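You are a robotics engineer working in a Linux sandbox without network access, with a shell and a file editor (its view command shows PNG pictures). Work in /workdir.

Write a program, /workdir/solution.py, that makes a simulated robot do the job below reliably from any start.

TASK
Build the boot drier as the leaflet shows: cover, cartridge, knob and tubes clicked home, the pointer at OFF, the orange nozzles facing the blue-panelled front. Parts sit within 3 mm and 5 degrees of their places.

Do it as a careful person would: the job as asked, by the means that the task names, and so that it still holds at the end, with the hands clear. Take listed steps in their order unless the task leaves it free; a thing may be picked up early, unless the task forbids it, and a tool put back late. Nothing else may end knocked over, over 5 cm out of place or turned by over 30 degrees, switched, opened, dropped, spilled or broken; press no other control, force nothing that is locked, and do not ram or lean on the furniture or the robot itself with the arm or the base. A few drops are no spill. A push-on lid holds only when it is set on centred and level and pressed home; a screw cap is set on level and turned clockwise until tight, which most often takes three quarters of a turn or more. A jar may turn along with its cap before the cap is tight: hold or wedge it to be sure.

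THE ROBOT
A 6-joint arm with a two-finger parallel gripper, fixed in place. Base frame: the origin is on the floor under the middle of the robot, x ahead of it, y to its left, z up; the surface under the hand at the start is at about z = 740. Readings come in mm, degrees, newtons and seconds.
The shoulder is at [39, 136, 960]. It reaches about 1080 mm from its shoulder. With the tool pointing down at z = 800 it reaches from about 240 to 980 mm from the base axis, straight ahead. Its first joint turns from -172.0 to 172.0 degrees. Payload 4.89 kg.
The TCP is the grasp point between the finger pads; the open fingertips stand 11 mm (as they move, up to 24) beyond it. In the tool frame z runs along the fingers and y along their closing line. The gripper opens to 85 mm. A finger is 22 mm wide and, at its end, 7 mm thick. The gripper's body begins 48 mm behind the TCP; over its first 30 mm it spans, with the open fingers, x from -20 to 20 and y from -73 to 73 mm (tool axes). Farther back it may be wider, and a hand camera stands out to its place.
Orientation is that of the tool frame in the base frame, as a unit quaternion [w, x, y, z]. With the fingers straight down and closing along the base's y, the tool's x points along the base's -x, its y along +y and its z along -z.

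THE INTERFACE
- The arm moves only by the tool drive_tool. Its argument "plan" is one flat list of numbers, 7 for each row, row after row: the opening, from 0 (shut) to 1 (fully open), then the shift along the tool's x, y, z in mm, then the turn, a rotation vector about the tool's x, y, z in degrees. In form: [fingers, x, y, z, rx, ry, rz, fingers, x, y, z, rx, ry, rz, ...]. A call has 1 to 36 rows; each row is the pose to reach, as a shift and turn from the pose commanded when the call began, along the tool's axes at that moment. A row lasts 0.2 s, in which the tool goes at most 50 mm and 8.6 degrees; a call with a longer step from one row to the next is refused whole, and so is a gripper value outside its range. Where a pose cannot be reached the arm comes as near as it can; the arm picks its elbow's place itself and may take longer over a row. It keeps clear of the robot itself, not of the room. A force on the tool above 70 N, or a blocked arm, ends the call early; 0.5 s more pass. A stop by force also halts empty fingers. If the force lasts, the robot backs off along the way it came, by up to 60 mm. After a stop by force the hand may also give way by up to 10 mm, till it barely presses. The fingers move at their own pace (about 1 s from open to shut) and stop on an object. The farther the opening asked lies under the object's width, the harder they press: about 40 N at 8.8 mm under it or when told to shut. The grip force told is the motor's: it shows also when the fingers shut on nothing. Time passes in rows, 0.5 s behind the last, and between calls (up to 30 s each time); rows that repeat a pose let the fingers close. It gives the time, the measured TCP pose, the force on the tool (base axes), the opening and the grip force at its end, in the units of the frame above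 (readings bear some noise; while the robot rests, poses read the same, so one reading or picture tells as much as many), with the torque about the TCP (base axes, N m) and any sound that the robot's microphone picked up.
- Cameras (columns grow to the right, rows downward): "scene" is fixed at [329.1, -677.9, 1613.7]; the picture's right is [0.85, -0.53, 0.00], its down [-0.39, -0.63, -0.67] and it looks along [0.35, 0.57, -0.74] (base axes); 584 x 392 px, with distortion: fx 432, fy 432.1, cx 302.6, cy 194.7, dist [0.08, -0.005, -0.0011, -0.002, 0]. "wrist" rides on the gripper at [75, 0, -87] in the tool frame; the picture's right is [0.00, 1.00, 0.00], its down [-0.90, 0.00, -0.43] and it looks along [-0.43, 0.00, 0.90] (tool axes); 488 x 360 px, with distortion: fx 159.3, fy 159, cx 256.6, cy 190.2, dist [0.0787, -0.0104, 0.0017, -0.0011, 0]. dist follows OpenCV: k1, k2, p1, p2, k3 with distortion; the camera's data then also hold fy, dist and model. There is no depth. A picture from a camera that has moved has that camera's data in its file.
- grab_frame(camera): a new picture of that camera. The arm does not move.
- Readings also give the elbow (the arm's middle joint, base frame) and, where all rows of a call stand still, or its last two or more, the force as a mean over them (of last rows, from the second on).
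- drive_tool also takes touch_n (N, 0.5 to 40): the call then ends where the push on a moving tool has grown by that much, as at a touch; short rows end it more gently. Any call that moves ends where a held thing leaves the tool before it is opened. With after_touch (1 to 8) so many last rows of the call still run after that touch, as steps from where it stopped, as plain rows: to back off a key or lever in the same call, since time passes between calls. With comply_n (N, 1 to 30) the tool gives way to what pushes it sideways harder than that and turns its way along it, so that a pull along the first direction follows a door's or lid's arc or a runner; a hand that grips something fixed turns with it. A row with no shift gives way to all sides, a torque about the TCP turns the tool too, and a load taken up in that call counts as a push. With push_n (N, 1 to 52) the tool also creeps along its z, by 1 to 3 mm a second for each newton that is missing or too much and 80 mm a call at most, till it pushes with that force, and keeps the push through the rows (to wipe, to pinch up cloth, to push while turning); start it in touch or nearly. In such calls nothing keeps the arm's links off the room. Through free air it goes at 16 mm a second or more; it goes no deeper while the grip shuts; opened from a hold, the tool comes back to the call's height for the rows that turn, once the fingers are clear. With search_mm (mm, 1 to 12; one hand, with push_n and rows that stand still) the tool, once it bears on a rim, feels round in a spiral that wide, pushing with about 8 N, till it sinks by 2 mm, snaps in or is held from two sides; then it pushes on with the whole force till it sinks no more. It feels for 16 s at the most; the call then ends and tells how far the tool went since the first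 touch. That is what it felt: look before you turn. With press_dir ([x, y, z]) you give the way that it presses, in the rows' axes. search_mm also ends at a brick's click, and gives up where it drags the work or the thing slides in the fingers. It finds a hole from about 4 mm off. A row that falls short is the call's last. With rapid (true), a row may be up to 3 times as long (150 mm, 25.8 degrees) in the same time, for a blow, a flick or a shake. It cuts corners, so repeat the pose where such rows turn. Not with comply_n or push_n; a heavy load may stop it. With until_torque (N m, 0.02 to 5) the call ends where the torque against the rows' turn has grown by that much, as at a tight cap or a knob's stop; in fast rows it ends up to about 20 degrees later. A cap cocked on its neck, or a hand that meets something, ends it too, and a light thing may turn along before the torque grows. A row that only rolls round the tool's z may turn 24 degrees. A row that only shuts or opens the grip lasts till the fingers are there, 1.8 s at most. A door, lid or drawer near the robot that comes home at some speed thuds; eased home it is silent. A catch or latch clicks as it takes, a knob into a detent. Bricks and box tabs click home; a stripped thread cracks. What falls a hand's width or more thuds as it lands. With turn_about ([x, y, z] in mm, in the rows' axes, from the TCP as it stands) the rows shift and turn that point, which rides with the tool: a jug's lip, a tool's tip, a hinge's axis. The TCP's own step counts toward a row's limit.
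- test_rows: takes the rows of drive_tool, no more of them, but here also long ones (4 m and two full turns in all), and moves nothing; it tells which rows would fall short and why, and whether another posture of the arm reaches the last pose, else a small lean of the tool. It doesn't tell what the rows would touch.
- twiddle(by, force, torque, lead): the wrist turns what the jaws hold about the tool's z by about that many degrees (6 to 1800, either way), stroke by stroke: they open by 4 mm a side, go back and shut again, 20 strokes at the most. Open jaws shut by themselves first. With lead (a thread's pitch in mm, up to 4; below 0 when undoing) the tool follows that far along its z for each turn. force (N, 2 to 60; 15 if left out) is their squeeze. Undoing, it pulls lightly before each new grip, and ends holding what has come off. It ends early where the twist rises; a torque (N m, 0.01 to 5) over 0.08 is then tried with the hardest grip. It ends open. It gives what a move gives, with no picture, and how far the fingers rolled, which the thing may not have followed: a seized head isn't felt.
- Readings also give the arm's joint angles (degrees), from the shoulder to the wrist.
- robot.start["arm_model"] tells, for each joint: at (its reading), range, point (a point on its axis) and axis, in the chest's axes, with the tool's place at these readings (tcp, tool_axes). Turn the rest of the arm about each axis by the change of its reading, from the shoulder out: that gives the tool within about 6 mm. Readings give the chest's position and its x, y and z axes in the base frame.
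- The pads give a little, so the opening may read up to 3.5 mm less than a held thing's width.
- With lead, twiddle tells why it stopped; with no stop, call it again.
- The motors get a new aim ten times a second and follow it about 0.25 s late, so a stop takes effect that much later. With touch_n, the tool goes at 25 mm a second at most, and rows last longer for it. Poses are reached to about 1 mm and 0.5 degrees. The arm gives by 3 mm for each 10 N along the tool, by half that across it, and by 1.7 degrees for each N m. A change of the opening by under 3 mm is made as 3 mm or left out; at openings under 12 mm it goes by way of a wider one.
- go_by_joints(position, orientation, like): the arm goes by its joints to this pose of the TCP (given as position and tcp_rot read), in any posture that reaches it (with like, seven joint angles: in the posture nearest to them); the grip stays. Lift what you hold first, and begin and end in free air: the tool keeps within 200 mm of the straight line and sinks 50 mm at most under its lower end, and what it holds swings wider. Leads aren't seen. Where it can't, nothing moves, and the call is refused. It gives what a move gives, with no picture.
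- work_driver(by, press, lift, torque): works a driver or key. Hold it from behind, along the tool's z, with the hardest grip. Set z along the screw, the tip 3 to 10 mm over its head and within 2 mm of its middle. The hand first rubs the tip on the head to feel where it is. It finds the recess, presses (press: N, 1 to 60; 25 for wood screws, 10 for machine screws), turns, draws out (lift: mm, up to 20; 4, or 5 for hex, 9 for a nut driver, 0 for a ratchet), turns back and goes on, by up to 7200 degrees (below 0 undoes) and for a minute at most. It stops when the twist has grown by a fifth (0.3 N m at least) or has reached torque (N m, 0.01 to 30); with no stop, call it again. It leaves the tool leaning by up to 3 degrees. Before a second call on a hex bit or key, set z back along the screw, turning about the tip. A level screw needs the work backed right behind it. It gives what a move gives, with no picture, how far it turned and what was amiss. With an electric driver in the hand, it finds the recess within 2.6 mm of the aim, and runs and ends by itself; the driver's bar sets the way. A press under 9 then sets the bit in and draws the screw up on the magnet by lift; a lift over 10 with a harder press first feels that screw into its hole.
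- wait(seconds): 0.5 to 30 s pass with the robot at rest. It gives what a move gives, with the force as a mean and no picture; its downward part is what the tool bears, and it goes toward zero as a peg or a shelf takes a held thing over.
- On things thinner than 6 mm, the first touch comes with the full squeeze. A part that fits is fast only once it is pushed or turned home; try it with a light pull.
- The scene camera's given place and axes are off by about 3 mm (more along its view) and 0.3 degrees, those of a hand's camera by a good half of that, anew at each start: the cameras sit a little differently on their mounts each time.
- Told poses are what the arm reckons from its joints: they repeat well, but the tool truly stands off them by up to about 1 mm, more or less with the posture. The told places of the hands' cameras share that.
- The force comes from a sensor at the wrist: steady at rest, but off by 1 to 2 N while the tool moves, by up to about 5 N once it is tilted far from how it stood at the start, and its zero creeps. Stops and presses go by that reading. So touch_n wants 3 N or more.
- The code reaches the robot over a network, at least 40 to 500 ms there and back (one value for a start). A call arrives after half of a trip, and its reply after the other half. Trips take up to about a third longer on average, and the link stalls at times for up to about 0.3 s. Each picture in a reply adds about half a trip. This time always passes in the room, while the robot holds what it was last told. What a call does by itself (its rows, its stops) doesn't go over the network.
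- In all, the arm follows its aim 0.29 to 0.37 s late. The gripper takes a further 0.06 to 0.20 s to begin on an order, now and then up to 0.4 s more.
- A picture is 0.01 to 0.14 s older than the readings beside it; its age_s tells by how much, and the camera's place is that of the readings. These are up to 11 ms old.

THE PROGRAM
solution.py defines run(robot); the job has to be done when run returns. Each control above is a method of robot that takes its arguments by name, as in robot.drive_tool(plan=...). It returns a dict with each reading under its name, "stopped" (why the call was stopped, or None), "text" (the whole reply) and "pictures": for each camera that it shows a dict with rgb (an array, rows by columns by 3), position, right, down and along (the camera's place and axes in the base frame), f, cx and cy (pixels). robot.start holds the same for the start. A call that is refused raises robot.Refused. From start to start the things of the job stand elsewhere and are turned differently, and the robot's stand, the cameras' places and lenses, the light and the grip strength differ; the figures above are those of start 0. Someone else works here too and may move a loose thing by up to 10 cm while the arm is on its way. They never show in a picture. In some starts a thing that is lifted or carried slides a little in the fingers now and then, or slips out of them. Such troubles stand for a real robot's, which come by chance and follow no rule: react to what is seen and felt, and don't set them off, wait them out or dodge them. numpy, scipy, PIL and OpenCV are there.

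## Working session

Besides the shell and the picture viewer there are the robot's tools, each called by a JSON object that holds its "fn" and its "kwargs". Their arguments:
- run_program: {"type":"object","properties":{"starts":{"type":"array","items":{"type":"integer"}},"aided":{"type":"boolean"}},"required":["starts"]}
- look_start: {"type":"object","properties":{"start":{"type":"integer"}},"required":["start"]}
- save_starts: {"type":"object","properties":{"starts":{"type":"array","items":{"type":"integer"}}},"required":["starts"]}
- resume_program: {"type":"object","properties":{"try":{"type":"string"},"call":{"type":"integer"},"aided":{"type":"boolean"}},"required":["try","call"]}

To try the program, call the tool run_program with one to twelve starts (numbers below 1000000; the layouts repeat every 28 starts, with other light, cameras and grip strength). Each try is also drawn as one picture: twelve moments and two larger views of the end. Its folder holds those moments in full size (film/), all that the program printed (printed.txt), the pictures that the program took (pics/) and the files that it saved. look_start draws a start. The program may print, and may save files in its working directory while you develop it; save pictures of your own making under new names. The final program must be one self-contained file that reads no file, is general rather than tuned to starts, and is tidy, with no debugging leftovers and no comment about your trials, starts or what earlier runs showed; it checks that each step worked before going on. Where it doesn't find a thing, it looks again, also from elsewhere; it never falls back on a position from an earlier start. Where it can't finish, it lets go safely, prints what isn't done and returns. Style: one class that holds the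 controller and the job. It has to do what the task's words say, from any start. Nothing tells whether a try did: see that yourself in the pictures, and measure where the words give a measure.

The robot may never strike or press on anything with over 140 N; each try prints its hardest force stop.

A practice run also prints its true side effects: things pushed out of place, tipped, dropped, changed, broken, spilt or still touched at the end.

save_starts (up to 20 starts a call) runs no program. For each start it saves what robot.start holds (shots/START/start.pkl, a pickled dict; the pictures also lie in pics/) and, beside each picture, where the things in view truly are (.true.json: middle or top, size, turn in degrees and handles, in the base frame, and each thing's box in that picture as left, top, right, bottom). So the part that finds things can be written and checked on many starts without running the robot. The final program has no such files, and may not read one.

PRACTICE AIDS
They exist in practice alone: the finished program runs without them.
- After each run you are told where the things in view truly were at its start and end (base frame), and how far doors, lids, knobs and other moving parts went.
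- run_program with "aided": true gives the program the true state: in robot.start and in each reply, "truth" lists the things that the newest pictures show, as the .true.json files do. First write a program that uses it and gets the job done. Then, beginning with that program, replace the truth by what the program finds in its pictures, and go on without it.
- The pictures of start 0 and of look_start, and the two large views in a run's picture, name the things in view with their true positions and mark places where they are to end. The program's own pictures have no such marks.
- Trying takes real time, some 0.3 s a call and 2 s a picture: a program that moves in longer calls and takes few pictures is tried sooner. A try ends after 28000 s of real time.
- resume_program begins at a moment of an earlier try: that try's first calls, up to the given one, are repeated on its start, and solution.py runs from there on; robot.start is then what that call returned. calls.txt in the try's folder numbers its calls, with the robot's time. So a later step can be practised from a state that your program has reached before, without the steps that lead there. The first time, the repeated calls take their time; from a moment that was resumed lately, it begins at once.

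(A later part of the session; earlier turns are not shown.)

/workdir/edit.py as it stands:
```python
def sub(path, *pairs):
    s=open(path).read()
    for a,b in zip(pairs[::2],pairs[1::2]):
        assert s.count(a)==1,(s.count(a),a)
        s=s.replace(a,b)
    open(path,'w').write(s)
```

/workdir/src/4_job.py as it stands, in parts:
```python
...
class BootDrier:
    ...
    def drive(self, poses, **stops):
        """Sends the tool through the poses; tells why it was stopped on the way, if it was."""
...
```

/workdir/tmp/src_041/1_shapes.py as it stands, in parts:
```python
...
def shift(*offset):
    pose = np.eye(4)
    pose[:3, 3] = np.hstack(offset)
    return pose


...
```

```bash
cd /workdir; sed -n 1,300p src/4_job.py
```

```text
# ---------------------------------------------------------------- the job

GUARD = 10.0          # N: the touch that ends a move towards things
PRESSES = 34, 43, 52  # N: a part that clicks is pressed no harder than it needs
HOVER = 22.0          # height of a carried part over its place while both are looked at
HOPELESS = 70.0       # effort beyond which a pose is not tried
SURE = 0.4            # least score of a fit that is believed
CERTAIN = 0.65        # least score of a fit that overrules what was seen at its place before
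ATTEMPTS = 16         # per step of the leaflet


def loose_part(kind, pose, views, fallen=False):
    """A part that is still to be fitted; one that may have fallen is vague until it has been seen from close by."""
    return Record(kind=kind, pose=pose, views=views, fallen=fallen, vague=fallen)


class BootDrier:
    """Moves the arm, keeps track of the things on the table and puts the drier together.

    A RuntimeError stands for a setback, as does a refused call or a picture that leaves nothing to work on:
    the step is then taken up again from a new look.
    """

    def __init__(self, robot):
        self.robot = robot
        self.setbacks = (RuntimeError, robot.Refused, ValueError)
        self.opening = OPEN                     # as asked of the fingers
        self.white = np.ones(3)                 # the table's colour in the hand camera
        self.mount = np.eye(4)                  # that camera's true pose, from its told one

        self.table = 740.0
        self.unit = None
        self.bearing = 0.0                      # of the working area, from the robot
        self.first_views, self.first_places = [], []
        self.fixtures = []                      # solids that stay: leaflet, pegs, wall and robot
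        self.clutter = cKDTree([SHOULDER])      # points on other people's things
        self.boards = cKDTree([SHOULDER[:2]])
        self.spots = np.zeros((0, 3))           # bare table: x, y and the room round it

        self.done, self.todo = [], list(STEPS)
        self.loose = []                         # parts that are known and not yet fixed
        self.held = None
        self.seated = None                      # the loose part that stands in its seat
        self.attempt, self.presses, self.clicked = 0, 0, False

        self.last_seen = None                   # where a lost part was
        self.ghosts = []                        # solids that may be there
        self.decoys = []                        # places where a part was looked for in vain
        self.mishaps = []                       # tool poses that went wrong in this step
        self.wary = False
        self.take(robot.start)

    # ------------------------------------------------------------ moving

    def take(self, reply):
        """Notes a reply's readings, and whether a click was heard."""
        self.tool = shift(reply["position"])
        self.tool[:3, :3] = Rotation.from_quat(np.roll(reply["tcp_rot"], -1)).as_matrix()
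        self.width, self.force = reply["width"], np.array(reply["wrist_force"], float)
        self.clicked |= any(sound in str(reply.get("heard")) for sound in ("snap", "click"))
        return reply

    def drive(self, poses, **stops):
        """Sends the tool through the poses; tells why it was stopped on the way, if it was."""
        poses = np.array([*poses, poses[-1]])
        while len(poses):
            rows = inverse(self.tool) @ poses[:16]
            plan = np.c_[np.full(len(rows), self.opening / OPEN), rows[:, :3, 3], rotation_of(rows)]
            reply = self.take(self.robot.drive_tool(plan=plan.ravel().tolist(), **stops))
            stopped = reply["stopped"] or next((key for key in reply if key.startswith("out of reach")), None)
            emptied = bool(stopped) and "left the tool" in stopped
            if emptied:
                self.take(self.robot.wait(seconds=1.0))
            if self.held and self.width < self.held.width - 10:
                name, self.last_seen, self.held = self.held.kind.name, (self.tool @ self.held.in_hand)[:3, 3], None
                raise RuntimeError(f"the {name} slipped out of the fingers")
            if stopped and not emptied:
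                return stopped
            poses = poses[np.linalg.norm(poses[:16, :3, 3] - self.tool[:3, 3], axis=1).argmin() if emptied else 16:]
        return None

    def follow(self, poses, guard=0.0):
        """A move that has to get through; after a bump the hand backs off, and feels its way until the step is done."""
        path = np.array([self.tool, *poses])
        guard = guard or 2 * GUARD * self.wary
        stopped = self.drive(poses, touch_n=guard) if guard else self.drive(poses)
        if stopped:
            self.wary = True
            self.mishaps.append(poses[-1])
            away = np.linalg.norm((path - self.tool)[:, :3, 3], axis=1)
            behind = max(np.flatnonzero(away[:away.argmin()] > 20), default=0)
            self.drive(straight(self.tool, path[behind], 5), touch_n=2 * GUARD)
            raise RuntimeError(f"a move was cut short ({stopped})")

    def go(self, goal, step, guard=0.0):
        self.follow(straight(self.tool, goal, step), guard)

    def set_fingers(self, opening):
        self.opening = min(opening, OPEN)
        self.drive([self.tool] * 2)

    def lower(self, distance):
        """Goes down slowly, at most this far, until something is touched."""
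        self.drive(straight(self.tool, shift(0, 0, -distance) @ self.tool, 2.5), touch_n=6)

    def push(self, *forces, lowest=0.0, **options):
        """Presses down with each force in turn until it clicks or sinks too low; then takes the strain off the arm."""
        before = self.force
        for force in forces:
            self.drive([self.tool] * 5, push_n=force, press_dir=(-self.tool[2, :3]).tolist(), **options)
            eased = self.tool @ shift((self.force - before) @ self.tool[:3, :3] * (0.19, 0.19, 0.39))
            if self.clicked or eased[2, 3] < lowest:
                break
        self.drive([eased])

    def travel(self, goal, opening=None):
        """Rises, swings over and sinks to the goal, by the lowest way that has room to spare."""
        if opening is not None:
            self.opening = min(opening, OPEN)
        width = self.held.width if self.held else max(self.opening, self.width)
        far = np.linalg.norm((goal - self.tool)[:2, 3]) > 90
        tallest = max([0] + [step.pose[2, 3] + step.kind.height for step in self.done if not self.held])
        ways = []
        for rise in (0, 30, 60, 100, 140, 190, 250):
            level = max(self.tool[2, 3], goal[2, 3]) + rise
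            for slant, (out, back) in enumerate(((Z, Z), (-self.tool[:3, 2], -goal[:3, 2]))):
                top, over = raised(self.tool, level, out), raised(goal, level, back)
                legs = [straight(self.tool, top, 30), swinging(top, over), straight(over, goal, 20)]
                cost = self.crowding(np.vstack([legs[0], legs[2]]), width, loaded=True).sum()
                cost += self.crowding(legs[1], width, loaded=True, spare=15.0, floor=max(160, tallest) * far).sum()
                ways.append((cost + 0.03 * rise + 0.2 * slant, top, over, legs))
        _, top, over, legs = min(ways, key=lambda way: way[0])
        guards = [2 * GUARD * (self.crowding(leg, width, loaded=True).max() > 15) for leg in legs]
        if len(legs[0]) > 1:
            self.go(top, 30, guards[0])
        self.follow(swinging(self.tool, over), guards[1])
        if np.linalg.norm((goal - self.tool)[:3, 3]) > 2:
            self.go(goal, 20, GUARD)

    # ------------------------------------------------------------ room to move

    def floors(self):
        """The heights at which a part can lie: on the table, on a board and on the unit's deck."""
        return self.table + np.array([0, BOARD, DECK])

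    def part_solids(self, skip=None):
        things = [(step.kind, self.unit @ step.pose) for step in self.done]
        things += [(part.kind, part.pose) for part in self.loose if part is not skip]
        return [solid for kind, pose in things for solid in placed(kind.solids, pose)]

    def all_solids(self, skip=None):
        unit = placed(UNIT_SOLIDS, self.unit) if self.unit is not None else []
        return unit + self.fixtures + self.ghosts + self.part_solids(skip)

    def gaps(self, points, skip=None):
        """How far each point is from the nearest thing on the table."""
        low, high = points.reshape(-1, 3).min(0), points.reshape(-1, 3).max(0)
        near = [s for s in self.all_solids(skip)
                if np.linalg.norm(s.pose[:3, 3] - np.clip(s.pose[:3, 3], low, high)) < np.linalg.norm(s.half) + 150]
        gaps = np.minimum(distance_to(near, points), self.clutter.query(points, distance_upper_bound=150)[0])
        over = points[..., 2] - self.table - BOARD
        low = over < 60
        gaps[low] = np.minimum(gaps[low], np.maximum(over[low], self.boards.query(points[low, :2])[0] - 6))
        return gaps

    def crowding(self, tools, opening, skip=None, loaded=False, spare=0.0, floor=0.0):
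        """For each tool pose, a cost that soars as the hand, arm or load nears a thing or a joint its end."""
        joints = joints_for(tools)
        margin = joint_margin(joints)
        cost, ok = np.full(len(tools), 1e3), margin > 0
        if ok.any():
            balls = hand_balls(opening)
            if loaded and self.held:
                core = carry(self.held.in_hand, self.held.kind.core)
                balls = np.vstack([balls, np.c_[core, np.full(len(core), 6.0)]])
            centres = np.einsum("nij,bj->nbi", tools[ok, :3, :3], balls[:, :3]) + tools[ok, None, :3, 3]
            centres = np.concatenate([centres, arm_points(joints[ok])], axis=1)
            floors = self.table + np.r_[np.full(len(balls), floor), np.zeros(len(ARM_RADII))]
            gap = np.minimum(self.gaps(centres, skip), centres[..., 2] - floors)
            gap = np.maximum(gap - np.r_[balls[:, 3], ARM_RADII] - spare, -12)
            pads, rest = gap[:, :PAD_BALLS].min(1), gap[:, PAD_BALLS:].min(1)
            cost[ok] = np.minimum(30 * np.exp(-pads / 1.2) + 3 * np.exp(-pads / 6) + 50 * np.exp(-rest / 5)
                                  + 8 * np.exp(-margin[ok] / 5), 500)
        return cost

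    def effort(self, tools, width, skip=None, floor=0.0):
        """How awkward it is to come to each of these tool poses, hold there and leave again."""
        lean = np.degrees(np.arccos(np.clip(-tools[:, 2, 2], -1, 1)))
        cost = 0.1 * lean + (lean / 25) ** 2 + np.where(lean < 62, 0, 1e3)
        cost += 0.2 * np.abs(joints_for(tools)[:, 5] - joints_for(self.tool)[0, 5])
        for mishap in self.mishaps:
            near = np.linalg.norm((tools - mishap)[:, :2, 3], axis=1) < 100
            cost += 15 * (near & (np.linalg.norm(rotation_of(inverse(mishap) @ tools), axis=1) < 22))
        worst = np.zeros(len(tools))
        for play, up, back in ((PLAY, 0, 0), (0, 0, 0), (0, 45, 0), (PLAY, 0, 75), (PLAY, 0, 35), (0, 20, 0)):
            live = cost + worst < HOPELESS
            if live.any():
                poses = shift(0, 0, up) @ tools[live] @ shift(0, 0, -back)
                worst[live] = np.maximum(worst[live], self.crowding(poses, width + play, skip, floor=floor))
        return cost + worst

    def grip_efforts(self, part, pose):
        """The effort of each of a part's grips (rows) in each of its symmetries (columns) at a pose."""
        kind = part.kind
        tools = pose @ kind.symmetries @ np.array([grip.pose for grip in kind.grips])[:, None]
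        widths = np.array([grip.width for grip in kind.grips])
        efforts, floor = np.zeros(tools.shape[:2]), min(foot(kind, pose) - self.table, BOARD)
        for width in set(widths):
            rows = widths == width
            efforts[rows] = self.effort(tools[rows].reshape(-1, 4, 4), width, part, floor).reshape(rows.sum(), -1)
        return efforts

    def stopovers(self, part, near):
        """Poses in which a part may be put down on bare table, as steps in the unit's frame; upright comes first.

        A part that is tilted in some other way may also be put down as it is, to settle there.
        """
        if not len(self.spots):
            return []
        places = self.spots[:, :2]
        room = np.minimum(self.spots[:, 2], self.gaps(np.c_[places, np.full(len(places), self.table + 30)], part))
        merit = (np.minimum(room, 130) - 0.12 * np.abs(np.hypot(*places.T) - 560)
                 - 0.04 * np.linalg.norm(places - near[:2], axis=1))
        for mishap in self.mishaps:
            merit -= 40 * (np.linalg.norm(places - mishap[:2, 3], axis=1) < 120)
        spot = inverse(self.unit) @ shift(places[merit.argmax()], 0)
        rests = [rest for rest in part.kind.rests if rest[2, 2] > -0.5]
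        if all(angle_between(rest[2, :3], part.pose[2, :3]) > 10 for rest in rests):
            rests.append(turn(rotation_of(part.pose)))
        return [Record(kind=part.kind, depth=0, slide=0, pose=spot @ resting(part.kind, rest, yaw, self.table))
                for rest in rests for yaw in rest_yaws(part.kind, rest)[::3]]

    def hemmed_in(self):
        """A loose part that the long tubes and nozzles would put out of easy reach, and a nearer place for it."""
        tall = [solid for step in STEPS if step.kind in (LONG_TUBE, NOZZLE)
                for solid in placed(step.kind.solids, self.unit @ step.pose)]
        for part in [part for part in self.loose if part.kind in (SHORT_TUBE, CAP) and len(self.spots)]:
            now, self.ghosts = self.grip_efforts(part, part.pose).min(), tall
            later, self.ghosts = self.grip_efforts(part, part.pose).min(), []
            if now < HOPELESS and later > max(now + 10, 25):
                return part, self.stopovers(part, part.pose[:3, 3])[0]
        return None

    def choose_grip(self, part, step):
        """The easiest grip, if there is one, and where to take the part: to its place, or aside for a better grip."""
        kind = part.kind
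        own = np.array([grip.cost + np.random.uniform(0, 3 * self.attempt) for grip in kind.grips])
        taking = self.grip_efforts(part, part.pose)
        placing = 1.5 * self.grip_efforts(part, self.unit @ step.pose @ shift(0, 0, step.slide + 1)).min(1)
        targets, costs = [step], [own + taking.min(1) + placing]
        stops = self.stopovers(part, part.pose[:3, 3]) if costs[0].min() > 45 else []
        if stops:
            there = np.array([own + self.grip_efforts(part, self.unit @ stop.pose).min(1) for stop in stops])
            onward = (there + placing).min(1)
            onward = np.minimum(onward, ((there[:, None] + there).min(2) + onward + 25).min(1))
            targets, costs = targets + stops, costs + list(taking.min(1) + there + onward[:, None] + 25)
        target, index = np.unravel_index(np.argmin(costs), np.shape(costs))
        if taking[index].min() > HOPELESS or np.min(costs) > 4 * HOPELESS:
            return None
        grip = kind.grips[index]
        return kind.symmetries[taking[index].argmin()] @ grip.pose, grip.width, targets[target]

    # ------------------------------------------------------------ looking

    def look(self):
        picture = self.robot.grab_frame(camera="wrist")["pictures"]["wrist"]
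        return make_view(picture, self.white, self.mount, self.tool, np.clip(self.width, 0, OPEN))

    def roomy(self, pose):
        """The pose, moved up or aside as far as it takes to leave the hand plenty of room."""
        aside = (0, -50, 50, -100, 100)
        offsets = [(x, y, z) for z in (0, 25, 50, 100, 150, 220, 320) for x in aside for y in aside]
        choices = np.array([raised(shift(x, y, 0) @ pose, pose[2, 3] + z, Z) for x, y, z in offsets])
        costs = self.crowding(choices, OPEN, loaded=True, spare=20.0) + np.linalg.norm(offsets, axis=1) / 25
        for mishap in self.mishaps:
            costs += 8 * (np.linalg.norm((choices - mishap)[:, :3, 3], axis=1) < 45)
        return choices[costs.argmin()]

    def look_from(self, poses):
        """A view from each of the poses, or from as near to it as there is room."""
        views = []
        for pose in poses:
            self.travel(self.roomy(pose), None if self.held else OPEN)
            views.append(self.look())
        return views

    def sweep(self, bearing):
        """Views of the whole working area round a bearing, from a near and a far arc."""
        stations = [(480, 410, 0, a) for a in (33, 11, -11, -33)] + [(720, 380, -12, a) for a in (-33, -11, 11, 33)]
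        return self.look_from([turn(Z * (bearing + a)) @ hand_down((radius, 0, self.table + height), 0, lean)
                               for radius, height, lean, a in stations])

    def look_round(self, centre, height=250, stations=((-50, -110, 20), (20, 0, 0), (-50, 110, -20))):
        """Views of a centre from stations (outwards, to the left, yaw); near the robot the hand leans inwards."""
        frame = shift(*centre[:2], self.table) @ turn(Z * heading(centre))
        lean = np.interp(np.hypot(*centre[:2]), (260, 400), (25, -8))
        return self.look_from([frame @ hand_down((x, y, height), yaw, lean) for x, y, yaw in stations])
```

```bash
cd /workdir; sed -n 300,837p src/4_job.py
```

```text
    def calibrate(self, views, pose):
        """Fits the unit and the camera's place on the hand together, with the help of close views from three sides."""
        self.unit = pose
        above = shift(*pose[:2, 3], self.table + DECK) @ turn(Z * heading(pose[:3, 3]))
        close = self.look_from([above @ hand_down((0, 0, 0), yaw, lean) @ shift(-20, 0, -140)
                                for yaw, lean in ((60, -15), (-30, 0), (-120, 15))])
        return fit(views + close, unit_features([]), pose, Z * DECK, (5, 5, 3, 0.01, 0.01, 3),
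                   reaches=(6, 4, 3, 2, 1.5, 1.5), mount=np.eye(4))

    def survey(self):
        """Finds the unit, calibrates the hand's camera on it, and finds the parts and all that is in the way."""
        scene = self.robot.start["pictures"]["scene"]
        seen = find_unit([make_view(scene, neutral_colour([scene["rgb"]]))], [], self.table, (450, 0), 650)
        for elsewhere in (0, -45, 45, 0):
            self.bearing = heading(seen.pose[:3, 3]) if seen.score > SURE else elsewhere
            views = self.sweep(self.bearing)
            self.white = neutral_colour([view.raw for view in views])
            for view in views:
                view.white = self.white
            seen = find_unit(views, [], self.table, turn(Z * self.bearing)[:2, 0] * 600, 500)
            if seen.score > 0.7 * SURE:
                seen = self.calibrate(views, seen.pose)
                if seen.score > SURE and abs(heading(seen.pose[:3, 3]) - self.bearing) < 12:
                    break
        else:
            raise RuntimeError("the blower unit is not to be seen")
        self.unit, self.mount, self.table, self.first_views = seen.pose, seen.mount, seen.pose[2, 3], views
        self.take_stock(views, self.unit[:3, 3], 640, False)
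        self.first_places = [carry(part.pose, part.kind.middle) for part in self.loose]
        self.map_table(views)

    def missing(self, kind):
        """How many parts of a kind are still needed and not known."""
        return sum(step.kind is kind for step in self.todo) - sum(part.kind is kind for part in self.loose)

    def take_stock(self, views, centre, radius, fallen):
        """Looks for the parts that are still needed and not known; fallen ones may lie any way up, also on the unit."""
        for kind in (LONG_TUBE, SHORT_TUBE, NOZZLE, CAP, COVER, CARTRIDGE, KNOB, FILTER):
            if self.missing(kind) <= 0:
                continue
            blockers = placed(UNIT_SOLIDS, self.unit) + self.part_solids() + self.fixtures
            rests = kind.rests[:2 if kind is CARTRIDGE else 1]
            guesses = resting_poses(views, kind, rests, self.table + BOARD / 2, centre, radius, 7)
            if fallen:
                guesses += tumbled_poses(views, kind, self.table, centre, radius, blockers, 10)
            found = fitted_parts(views, kind, guesses, self.floors(), blockers)
            for seen in sorted(found, key=lambda f: -f.merit * 0.8 ** self.doubts(carry(f.pose, kind.middle))):
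                core = carry(seen.pose, kind.core)
                apart = np.median(distance_to(self.part_solids(), core)) > 3
                least = SURE if np.median(self.clutter.query(core)[0]) > 13 else CERTAIN
                if self.missing(kind) > 0 and apart and seen.score > least and seen.merit > 0.27:
                    self.loose.append(loose_part(kind, seen.pose, views, fallen))

    def map_table(self, views):
        """Notes the leaflet, the boards with their pegs, other people's things, and where the table is bare."""
        points = surface_points(views, self.table)
        points = points[distance_to(self.all_solids(), points) > 22]
        points = points[cKDTree(points).query(points, 12)[0][:, -1] < 20]
        near = np.linalg.norm(points - self.unit[:3, 3], axis=1) < 620
        self.fixtures = find_leaflet(views, points[near], self.table)
        points = points[distance_to(self.fixtures, points) > 15]
        self.fixtures += placed([drum(130, 0, 1050)], shift(SHOULDER[0], 0, 0))
        self.fixtures += [solid for part in self.loose if part.kind in (LONG_TUBE, SHORT_TUBE, NOZZLE)
                          for solid in placed([drum(14, 0, 16)], part.pose)]
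        self.clutter = cKDTree(np.vstack([points, SHOULDER]))
        step, cells = 5.0, 280
        corner = self.unit[:2, 3] - step * cells / 2
        wood = votes(views, "wood", corner, step, cells, self.table + BOARD) > 0.6
        wood = ndimage.binary_closing(ndimage.binary_opening(wood, iterations=2), iterations=8)
        self.boards = cKDTree(np.vstack([corner + step * np.argwhere(wood.T), SHOULDER[:2]]))
        bare = ndimage.binary_closing(votes(views, "pale", corner, step, cells, self.table) > 0.5) & ~wood
        self.fixtures += find_wall(corner + step * np.argwhere(bare.T), self.table)
        room = step * ndimage.distance_transform_edt(bare).T[::4, ::4]
        self.spots = np.c_[corner + 4 * step * np.argwhere(room > 50), room[room > 50]]

    def track_unit(self, view):
        """Corrects the unit's pose by a view of it; looks for it where it is not found there."""
        blockers = self.part_solids()
        if self.held:
            blockers += placed(self.held.kind.solids, self.tool @ self.held.in_hand)
        features = unit_features(self.done, self.todo[:bool(self.seated)])
        seen = fit([view], features, self.unit, Z * DECK, (2, 2, 0.4, 0.03, 0.03, 0.7), self.unit, blockers=blockers)
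        if seen.score < SURE:
            self.go(shift(0, 0, 40) @ self.tool, 10, GUARD)
            self.find_unit_again(self.look_round(self.unit[:3, 3]))
            raise RuntimeError("the blower unit was not where it had been")
        self.move_unit(seen.pose)

    def find_unit_again(self, views):
        """Looks for the unit round its last place."""
        seen = find_unit(views, self.done, self.table, self.unit[:3, 3], 170, self.part_solids())
        if seen.score > SURE:
            self.move_unit(seen.pose)

    def move_unit(self, pose):
        if self.seated:
            self.seated.pose = pose @ inverse(self.unit) @ self.seated.pose
        self.unit = pose

    def track_held(self, view):
        """Corrects how the part sits in the fingers; it may have slid or swung between the pads.

        After a setback, or where the fingers have closed further, it may hang by its very end.
        """
        part = self.held
        pivot = inverse(part.in_hand)[:3, 3]
        end = carry(self.tool @ part.in_hand, part.kind.points)[:, 2].max() - self.tool[2, 3] + fingertip(part.width)
        slid = part.tries > 1 or self.width < part.width - 1.7

        def trial(doubt, sag=0, side=0, swing=0, play=0.25):
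            pose = shift(0, 0, -sag) @ self.tool @ shift(side, 0, 0) @ turn(Y * swing) @ part.in_hand
            seen = fit_part([view], part.kind, pose, pivot, (1.8, 1, 1.2, 0.25, play, 1.5), axes=self.tool)
            return seen.score - doubt, seen

        trials = [trial(0), trial(0.02, side=3), trial(0.02, side=-3)] + [trial(0.07, sag) for sag in (4, 8, 12)]
        trials += [trial(0.05 + sag / 400, sag) for sag in (16, 20, 24, 28, 32) if slid and sag < end - 4]
        slides = [(0, 0), (6, 0)] + [(sag, side) for sag in (9, 15) for side in (-7, 0, 7) if slid and sag < end - 4]
        trials += [trial(0.16, sag, side, swing, 3) for sag, side in slides for swing in (-14, -7, 0, 7, 14)]
        seen = max(trials, key=lambda t: t[0])[1]
        if seen.score > 0.3:
            part.in_hand = inverse(self.tool) @ seen.pose

    def inspect(self, part, view):
        """Corrects a loose part's pose by a close view; forgets the part where the view does not show it."""
        kind, blockers = part.kind, self.part_solids(part) + placed(UNIT_SOLIDS, self.unit)
        pose = refit_part([view] + part.views, kind, part.pose, self.floors(), blockers).pose
        seen = fit_part([view], kind, pose, kind.middle, (2, 2, 0.2, 0.1, 0.1, 3), reaches=(4, 3, 2, 1.5),
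                        blockers=blockers)
        self.confirm(part, seen, [view] + part.views[:8], SURE)

    def study(self, part):
        """Makes out from close by how a part lies that has fallen or been moved."""
        kind, middle = part.kind, carry(part.pose, part.kind.middle)
        views = self.look_round(middle, foot(kind, part.pose) - self.table + 130,
                                ((35, -100, 0), (-70, 0, 0), (35, 100, 0), (25, 0, 0)))
        seen = tumbled_fit(views, kind, part.pose, self.floors(), self.all_solids(part))
        self.confirm(part, seen, views, SURE if kind is FILTER else 0.8 * SURE)
        part.vague = seen.score < 0.6 and np.linalg.norm(carry(part.pose, kind.middle) - middle) > 25

    def confirm(self, part, seen, views, least):
        """Takes over a loose part's new pose, or gives the part up for lost if it fits too badly."""
        if seen.score < least:
            self.disbelieve(part)
        part.pose = face_pleats(views, seen.pose) if part.kind is FILTER and part.fallen else seen.pose
        part.views = views
        if seen.score > CERTAIN:
            points = self.clutter.data
            self.clutter = cKDTree(points[distance_to(placed(part.kind.solids, part.pose), points) > 4])
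            self.decoys = []

    def fit_in_seat(self, views, step, guesses, play=3.0):
        """The best fit of a part that stands in its seat, from guesses of its height and turn there."""
        blockers = self.part_solids(self.seated) + placed(UNIT_SOLIDS[:1], self.unit)
        kind = Record(**{**vars(step.kind), "features": seated_features(step)})
        return max((fit_part(views, kind, self.unit @ step.pose @ shift(0, 0, height) @ turn(Z * twist), kind.middle,
                             (0.5, 0.5, play, 0.7, 0.7, 6), blockers=blockers)
                    for height, twist in guesses), key=lambda f: f.score)

    def search_seat(self, views, step):
        """The best fit of a part in a step's seat, home or not, and turned in any way."""
        turns = ALL_ROUND if step.kind is NOZZLE else [0]
        return self.fit_in_seat(views, step, [(height, twist) for height in (0, 6) for twist in turns])

    def forget(self, part):
        self.loose = [other for other in self.loose if other is not part]
        self.seated, self.last_seen, self.ghosts = None, None, []

    def lose(self, part):
        """Gives a part up for lost; the hand keeps clear of its last place until it has been looked for."""
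        self.forget(part)
        self.last_seen, self.ghosts = carry(part.pose, part.kind.middle), placed(part.kind.solids, part.pose)

    def disbelieve(self, part):
        """Gives a part up for lost, and trusts its place less from now on."""
        self.lose(part)
        self.decoys.append(self.last_seen)
        raise RuntimeError(f"the {part.kind.name} is not where it seemed to be")

    def doubts(self, place):
        """How often a part was looked for at a place in vain."""
        return sum(np.linalg.norm(place - decoy) < 25 for decoy in self.decoys)

    def recover(self, views, step, centre, radius):
        """Looks for lost parts in new views: in the seat that is being worked on, and round a centre."""
        self.ghosts = []
        if np.linalg.norm((centre - self.unit[:3, 3])[:2]) < radius + 80:
            self.find_in_seat(views, step)
        self.take_stock(views, centre, radius, step.kind is not FILTER)

    def find_in_seat(self, views, step):
        """Notes a part that the views show in a step's seat."""
        self.find_unit_again(views)
        seen = self.search_seat(views, step)
        if seen.score > 0.5 + 0.1 * self.doubts(carry(seen.pose, step.kind.middle)):
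            self.loose.append(loose_part(step.kind, seen.pose, views))

    def trace_filter(self, step, centre):
        """A fallen filter is too like other pale things, so it is sought where the survey's views have changed."""
        views, self.ghosts = self.sweep(self.bearing), []
        self.find_in_seat(views, step)
        places = changed_places(views, self.first_views, self.unit) + [(0.35, np.r_[centre[:2], self.table + 11])]
        ranks = [share - 0.7 * self.doubts(place) - np.linalg.norm(place[:2] - centre[:2]) / 700
                 - 0.3 * any(np.linalg.norm(place[:2] - first[:2]) < 12 for first in self.first_places)
                 for share, place in places]
        if self.missing(FILTER) > 0 and max(ranks) > 0:
            self.loose.append(loose_part(FILTER, shift(places[np.argmax(ranks)][1] - FILTER.middle), [], True))

    def find(self, step):
        """The loose part for a step. A lost one is looked for where it was seen last, then everywhere."""
        self.clicked, self.presses = False, 0
        centre, self.last_seen = self.last_seen, None
        if centre is not None and step.kind is FILTER:
            self.trace_filter(step, centre)
        elif centre is not None:
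            self.recover(self.look_round(centre), step, centre, 260)
        if self.missing(step.kind) > 0:
            views = self.sweep(self.bearing + np.random.uniform(-12, 12))
            self.recover(views, step, self.unit[:3, 3], 640)
        if self.missing(step.kind) > 0:
            centre = carry(self.unit, turn(Z * (90 + 137 * self.attempt))[:3, 0] * 190)
            self.recover(self.look_round(centre), step, centre, 260)
        parts = [part for part in self.loose if part.kind is step.kind]
        if not parts:
            raise RuntimeError(f"no {step.kind.name} is to be seen")
        part = min(parts, key=lambda part: np.linalg.norm((part.pose - self.unit @ step.pose)[:3, 3]))
        for _ in range(2):
            if part.vague:
                self.study(part)
        return part

    # ------------------------------------------------------------ handling

    def misfit(self, pose, step):
        """How far a part at a pose is from its place: sideways, upwards, in tilt and in turn."""
        local = inverse(self.unit @ step.pose) @ pose
        folds = len(step.kind.symmetries)
        offset = carry(local, Z * step.depth) - Z * step.depth
        return Record(aside=np.hypot(*offset[:2]), above=offset[2], tilt=angle_between(local[:3, 2], Z),
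                      twist=wrap(heading(local[:, 0]) * folds) / folds if folds <= 2 else 0.0)

    def stands_in(self, part, step):
        off = self.misfit(part.pose, step)
        return off.aside < 3.5 and off.above < step.depth - 2 and off.tilt < 8

    @staticmethod
    def standoff(part, tool):
        """How far the hand has to draw back from a part for the fingers to be clear of it."""
        return max(70.0, 45 - carry(inverse(tool) @ part.pose, part.kind.points)[:, 2].min())

    def drag_clear(self, part):
        """Drags a fallen part to where it has more room, with the fingertips on its top; it is then looked for anew.

        A round part that lies on its side would roll out from under them, so it is dragged lengthways.
        """
        solids, core = placed(part.kind.solids, part.pose), carry(part.pose, part.kind.core)
        middle = min((solid.pose[:3, 3] for solid in solids), key=lambda centre: np.linalg.norm(centre - core.mean(0)))
        line = middle + np.outer(np.arange(0, 150, 2), Z)
        tools = shift(line[np.argmax(distance_to(solids, line) > 0)]) @ tips_down(0)
        core[:, 2] = foot(part.kind, part.pose) + 25
        if len(part.kind.symmetries) > 2 and abs(part.pose[2, 2]) < 0.3:
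            length, bearings = 110, heading(part.pose[:3, 2]) + np.array([-5, 0, 5, 175, 180, 185])
        else:
            length, bearings = 60, ALL_ROUND
        ways = np.array([length * turn(Z * a)[:3, 0] for a in bearings])
        room = sum(np.minimum(self.gaps(core + share * ways[:, None], part), 40).mean(1) for share in (0.4, 1))
        merits = (room - 0.02 * np.linalg.norm(middle + ways - self.unit[:3, 3], axis=1)
                  + np.random.uniform(0, 0.5 * self.attempt, len(ways)))
        for way in ways[np.argsort(-merits)[:len(ways) // 2]]:
            efforts = np.max([self.effort(shift(share * way) @ tools, 0, part) for share in (0, 0.5, 1)], axis=0)
            if efforts.min() < HOPELESS:
                break
        self.lose(part)
        if part.fallen and efforts.min() < HOPELESS:
            self.travel(shift(0, 0, 25) @ tools[efforts.argmin()], 0)
            self.lower(33)
            self.drive([self.tool] * 3 + list(straight(self.tool, shift(way) @ self.tool, 3)), push_n=10,
                       press_dir=(-self.tool[2, :3]).tolist())
            self.go(shift(0, 0, 50) @ self.tool, 10)

    def grasp(self, part, step):
        """Takes hold of a part, after a last look from just over it."""
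        for _ in range(3):
            plan = self.choose_grip(part, step)
            if not plan:
                self.drag_clear(part)
                raise RuntimeError(f"there was no room to take the {part.kind.name}")
            grip, width, target = plan
            planned = part.pose @ grip
            self.travel(planned @ shift(0, 0, -self.standoff(part, planned)), width + PLAY)
            if part is self.seated:
                self.check_seat(step)
            else:
                self.inspect(part, self.look())
            change = inverse(planned) @ part.pose @ grip
            if np.linalg.norm(change[:3, 3]) < 8 and np.linalg.norm(rotation_of(change)) < 10:
                break
        else:
            self.lose(part)
            raise RuntimeError(f"the {part.kind.name} is hard to make out")
        self.lose(part)
        goal = part.pose @ grip
        self.go(goal @ shift(0, 0, -40), 20, GUARD)
        if self.drive(straight(self.tool, goal, 5), touch_n=GUARD):
            self.drive([self.tool @ shift(0, 0, -2)])
        short = (inverse(self.tool) @ goal)[:3, 3]
        if np.linalg.norm(short) < 7:
            self.set_fingers(0)
        if not width - 5 < self.width < width + 3.5:
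            self.mishaps.append(goal)
            self.set_fingers(width + PLAY)
            self.go(self.tool @ shift(0, 0, -70), 15)
            raise RuntimeError(f"the fingers did not close on the {part.kind.name}")
        part.in_hand, part.width = shift(short * (1, 0, 1)) @ inverse(grip), self.width
        part.target, part.tries = target, 0
        self.forget(part)
        self.held = part

    def lift(self, part, step):
        self.grasp(part, step)
        self.go(shift(0, 0, 30) @ self.tool, 8)

    def placing(self, step):
        """The effort of setting the part in the hand in a place, in each of its symmetries."""
        part = self.held
        return self.effort(self.unit @ step.pose @ shift(0, 0, step.slide + 1) @ part.kind.symmetries
                           @ inverse(part.in_hand), part.width)

    def give_up_target(self):
        """Aims the part in the hand at bare table instead, to be taken afresh from there."""
        part = self.held
        part.pose, part.fallen = self.tool @ part.in_hand, True
        stops = self.stopovers(part, self.tool[:3, 3]) or [part.target]
        part.target = min(stops, key=lambda stop: self.placing(stop).min())

    def deliver(self):
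        """Takes the part in the hand to its target, lines it up by sight, lowers it in and lets go."""
        part = self.held
        part.tries += 1
        if part.tries > 1:
            self.track_held(self.look())
        if part.tries > 2:
            self.give_up_target()
        step = part.target
        spin = part.kind.symmetries[self.placing(step).argmin()]

        def tool_for(height):
            return shift(0, 0, step.depth + height) @ self.unit @ step.pose @ spin @ inverse(part.in_hand)

        def off():
            return self.misfit(self.tool @ part.in_hand, step)

        self.travel(tool_for(HOVER))
        for _ in range(3):
            view = self.look()
            self.track_held(view)
            if step.depth:
                self.track_unit(view)
            if off().aside < 3 and off().tilt < 2.5 and abs(off().twist) < 3 or not step.depth:
                break
            self.go(tool_for(HOVER), 5, GUARD)
        height = 6 if step.depth else HOVER
        self.go(tool_for(height), 5, GUARD)
        for _ in range(2):
            if off().aside > 0.5 and step.depth:
                self.go(tool_for(5), 5)
        self.clicked, self.presses = False, 0
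        self.lower(step.depth + height + 6)
        if step.depth:
            self.plug_in(part, step, off)
        self.let_go(bool(step.depth))
        if not step.depth:
            part.vague = part.fallen
            self.inspect(part, self.look())

    def plug_in(self, part, step, off):
        """Feels the part into its seat and pushes it as far as the grip allows."""
        entered = max(step.depth - 3.5, step.slide + 2)
        for on_rim in (off().above > entered, True):
            if on_rim:
                self.push(10, search_mm=4 + min(self.attempt, 3))
            if not self.clicked and (part.kind.clicks or off().above > step.slide + 2):
                self.push(28 if part.kind.clicks else 14, comply_n=4)
            if self.clicked or off().above < max(step.depth / 2, step.slide + 2):
                return
        if off().above > entered:
            self.go(shift(0, 0, HOVER) @ self.tool, 8)
            raise RuntimeError(f"the {part.kind.name} did not find its seat")

    def let_go(self, seated):
        """Releases the part, in its seat or on the table, and draws the hand back."""
        part, self.held = self.held, None
        part.pose, part.views = self.tool @ part.in_hand, []
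        self.loose.append(part)
        self.seated = part if seated else None
        self.set_fingers(part.width + PLAY)
        self.go(self.tool @ shift(0, 0, -self.standoff(part, self.tool)), 15)

    def press(self, step):
        """Presses the seated part home with the fingertips on its top, and feels how high it stands then.

        Leaning fingers can slide off. Such a press tells nothing of the height, and the next is made another way.
        """
        kind = step.kind
        choices = self.unit @ step.pose @ kind.presses
        slants = np.linalg.norm(choices[:, :2, 2], axis=1)
        tool = choices[np.argmin(self.effort(choices, kind.press_width, self.seated) + 40 * slants)]
        above = self.misfit(self.seated.pose, step).above
        height = max(above, 0) + 14
        self.travel(shift(0, 0, height) @ tool, kind.press_width)
        self.lower(height + 5)
        touch = (self.tool - tool)[2, 3]
        self.push(*(PRESSES if kind.clicks else [15]), lowest=tool[2, 3] - 6, comply_n=4)
        felt = (self.tool - tool)[2, 3]
        slid = not -6 < felt < touch + 4
        self.presses += 0.5 if slid else 1
        self.mishaps += [tool] * slid
        self.seated.pose = shift(0, 0, max(touch if slid else felt, 0) - above) @ self.seated.pose
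        self.go(self.tool @ shift(0, 0, -45 + min(felt, 0)), 15)
        self.set_fingers(60)
        if slid and touch < -3.5 and not self.clicked:
            self.disbelieve(self.seated)

    def straighten(self, step):
        """Turns the seated part about its axis until it faces the right way."""
        part = self.seated
        self.grasp(part, step)
        axis = self.unit @ step.pose
        twist = self.misfit(part.pose, step).twist
        self.drive([axis @ turn(-Z * twist * share) @ inverse(axis) @ self.tool
                    for share in np.linspace(0, 1, int(abs(twist) / 2) + 2)[1:]])
        self.let_go(True)

    def check_seat(self, step):
        """Looks whether the seated part stands in its seat, how it is turned and, unless that was felt, how high."""
        part, view = self.seated, self.look()
        self.track_unit(view)
        off = self.misfit(part.pose, step)
        felt = self.clicked or self.presses or off.above < 2
        heights = [0] if self.clicked else [max(off.above, 0)] if felt else [0, max(off.above, 4)]
        seen = self.fit_in_seat([view] + part.views, step, [(h, off.twist) for h in heights], 0.1 if felt else 3.0)
        if seen.score > SURE:
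            part.pose = seen.pose
        if not self.clicked and not (seen.score > SURE and self.stands_in(part, step)):
            self.lose(part)
            raise RuntimeError(f"the {step.kind.name} does not stand in its seat")
        part.views = []

    def carry_out(self, step):
        """Works on one step of the leaflet, from whatever state the last attempt left; tells whether it is done."""
        if not self.held and not self.seated:
            part = self.find(step)
            if self.stands_in(part, step):
                self.seated = part
            else:
                early = self.hemmed_in() if step is FIRST_TALL_STEP and self.attempt < 6 else None
                self.lift(*early or (part, step))
        elif self.seated and self.presses > 3:
            self.lift(self.seated, step)
        presses_due = 2 if step.kind.clicks else 0 if self.held else 1
        if self.held:
            self.deliver()
        elif self.seated:
            top = carry(self.unit @ step.pose, Z * step.kind.height)
            self.travel(self.roomy(hand_down(top + Z * 60, heading(top))), OPEN)
        for tries in range(5 * bool(self.seated)):
            self.check_seat(step)
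            off = self.misfit(self.seated.pose, step)
            if abs(off.twist) > min(2.5 + 0.5 * tries, 4.0) and len(step.kind.symmetries) == 1:
                self.straighten(step)
            elif not self.clicked and (off.above > 2 or self.presses < presses_due):
                self.press(step)
            else:
                self.forget(self.seated)
                return True
        return False

    def work_through(self):
        """Does the open steps in their order, each until it is seen to be done."""
        while self.todo:
            step = self.todo[0]
            for self.attempt in range(ATTEMPTS):
                try:
                    if self.carry_out(step):
                        self.done.append(self.todo.pop(0))
                        self.mishaps, self.decoys, self.wary = [], [], False
                        break
                except self.setbacks as setback:
                    print(f"{step.kind.name}: {setback}")
            else:
                raise RuntimeError(f"the {step.kind.name} could not be fitted")

    def review(self):
        """Looks the drier over; the knob, a nozzle or a cap that is out of place goes back on the list."""
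        views = self.look_round(self.unit[:3, 3], 330)
        self.find_unit_again(views)
        for step in [step for step in STEPS if step.kind in (KNOB, NOZZLE, CAP)]:
            self.done = [other for other in self.done if other is not step]
            seen = self.search_seat(views, step)
            off = self.misfit(seen.pose, step)
            turned = abs(off.twist) > (8 if step.kind is KNOB else 3.5)
            if seen.score > SURE and self.stands_in(seen, step) and off.above < 2.5 and not turned:
                self.done.append(step)
            else:
                self.todo.append(step)
                self.loose.append(loose_part(step.kind, seen.pose, []))

    def retire(self):
        """Puts down whatever is still in the hand and raises the hand clear."""
        for _ in range(5):
            try:
                if self.held:
                    self.give_up_target()
                    self.deliver()
                self.travel(turn(Z * heading(self.unit[:3, 3])) @ hand_down((450, 0, self.table + 400), 0), OPEN)
                return
            except self.setbacks as setback:
                print(f"Clearing the hand: {setback}")

    def run(self):
        try:
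            self.survey()
            self.work_through()
            for _ in range(2):
                self.review()
                if not self.todo:
                    break
                self.work_through()
        except self.setbacks as setback:
            print(f"Stopping: {setback}")
        if self.unit is not None:
            self.retire()
        left = [step.kind.name for step in self.todo]
        print(f"Not done: {', '.join(left)}" if left else "The boot drier is built.")


def run(robot):
    BootDrier(robot).run()
```

```bash
cd /workdir; cat > /tmp/e1.py <<'EOF'
from edit import sub
p = "src/4_job.py"
sub(p, '''            eased = self.tool @ shift((self.force - before) @ self.tool[:3, :3] * (0.19, 0.19, 0.39))
            if self.clicked or eased[2, 3] < lowest:
                break
        self.drive([eased])
''', '''            if self.clicked or self.tool[2, 3] < lowest:
                break
        load = (self.force - before) @ self.tool[:3, :3]
        self.drive([self.tool @ shift(load * (0.19, 0.19, 0.39))])
''')
sub(p, "lowest=tool[2, 3] - 6, comply_n=4)", "lowest=tool[2, 3] - 10, comply_n=4)")
sub(p, "self.seated) + 40 * slants)]", "self.seated) + 70 * slants)]")
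EOF
PYTHONPATH=. python3 /tmp/e1.py; grep -n "presses" src/1_shapes.py src/4_job.py; sed -n 1,279p src/1_shapes.py | grep -n -i -B2 -A12 "def tips_down"
```

```text
src/1_shapes.py:189:                  clicks=clicks, presses=shift(0, 0, top or high[2]) @ tips_down(press_width), press_width=press_width)
src/4_job.py:46:        self.attempt, self.presses, self.clicked = 0, 0, False
src/4_job.py:510:        self.clicked, self.presses = False, 0
src/4_job.py:666:        self.clicked, self.presses = False, 0
src/4_job.py:704:        choices = self.unit @ step.pose @ kind.presses
src/4_job.py:715:        self.presses += 0.5 if slid else 1
src/4_job.py:738:        felt = self.clicked or self.presses or off.above < 2
src/4_job.py:757:        elif self.seated and self.presses > 3:
src/4_job.py:759:        presses_due = 2 if step.kind.clicks else 0 if self.held else 1
src/4_job.py:770:            elif not self.clicked and (off.above > 2 or self.presses < presses_due):
164-
165-
166:def tips_down(opening):
167-    """Tool poses in which the fingertips bear on the origin from above."""
168-    return np.array([turn(Z * spin) @ turn(Y * (180 + lean)) @ shift(10 * np.sign(lean), 0, -fingertip(opening))
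169-                     for spin in ALL_ROUND for lean in (0, 10, -10, 20, -20, 30, -30)])
170-
171-
172-def shape(name, colour, pieces, solids, holds, rests, spins, marks=(), clicks=False, press_width=0.0, top=None,
173-          flip=None):
174-    """A kind of part: how it looks, the room it takes, how it can lie, be held and be pressed, and its symmetry."""
175-    points = np.vstack([np.vstack(p) for p in pieces])
176-    low, high = points.min(0), points.max(0)
177-    grid = np.mgrid[[slice(a - 15, b + 15, 3) for a, b in zip(low, high)]].reshape(3, -1).T
178-    grid = np.random.default_rng(0).permutation(grid)
```

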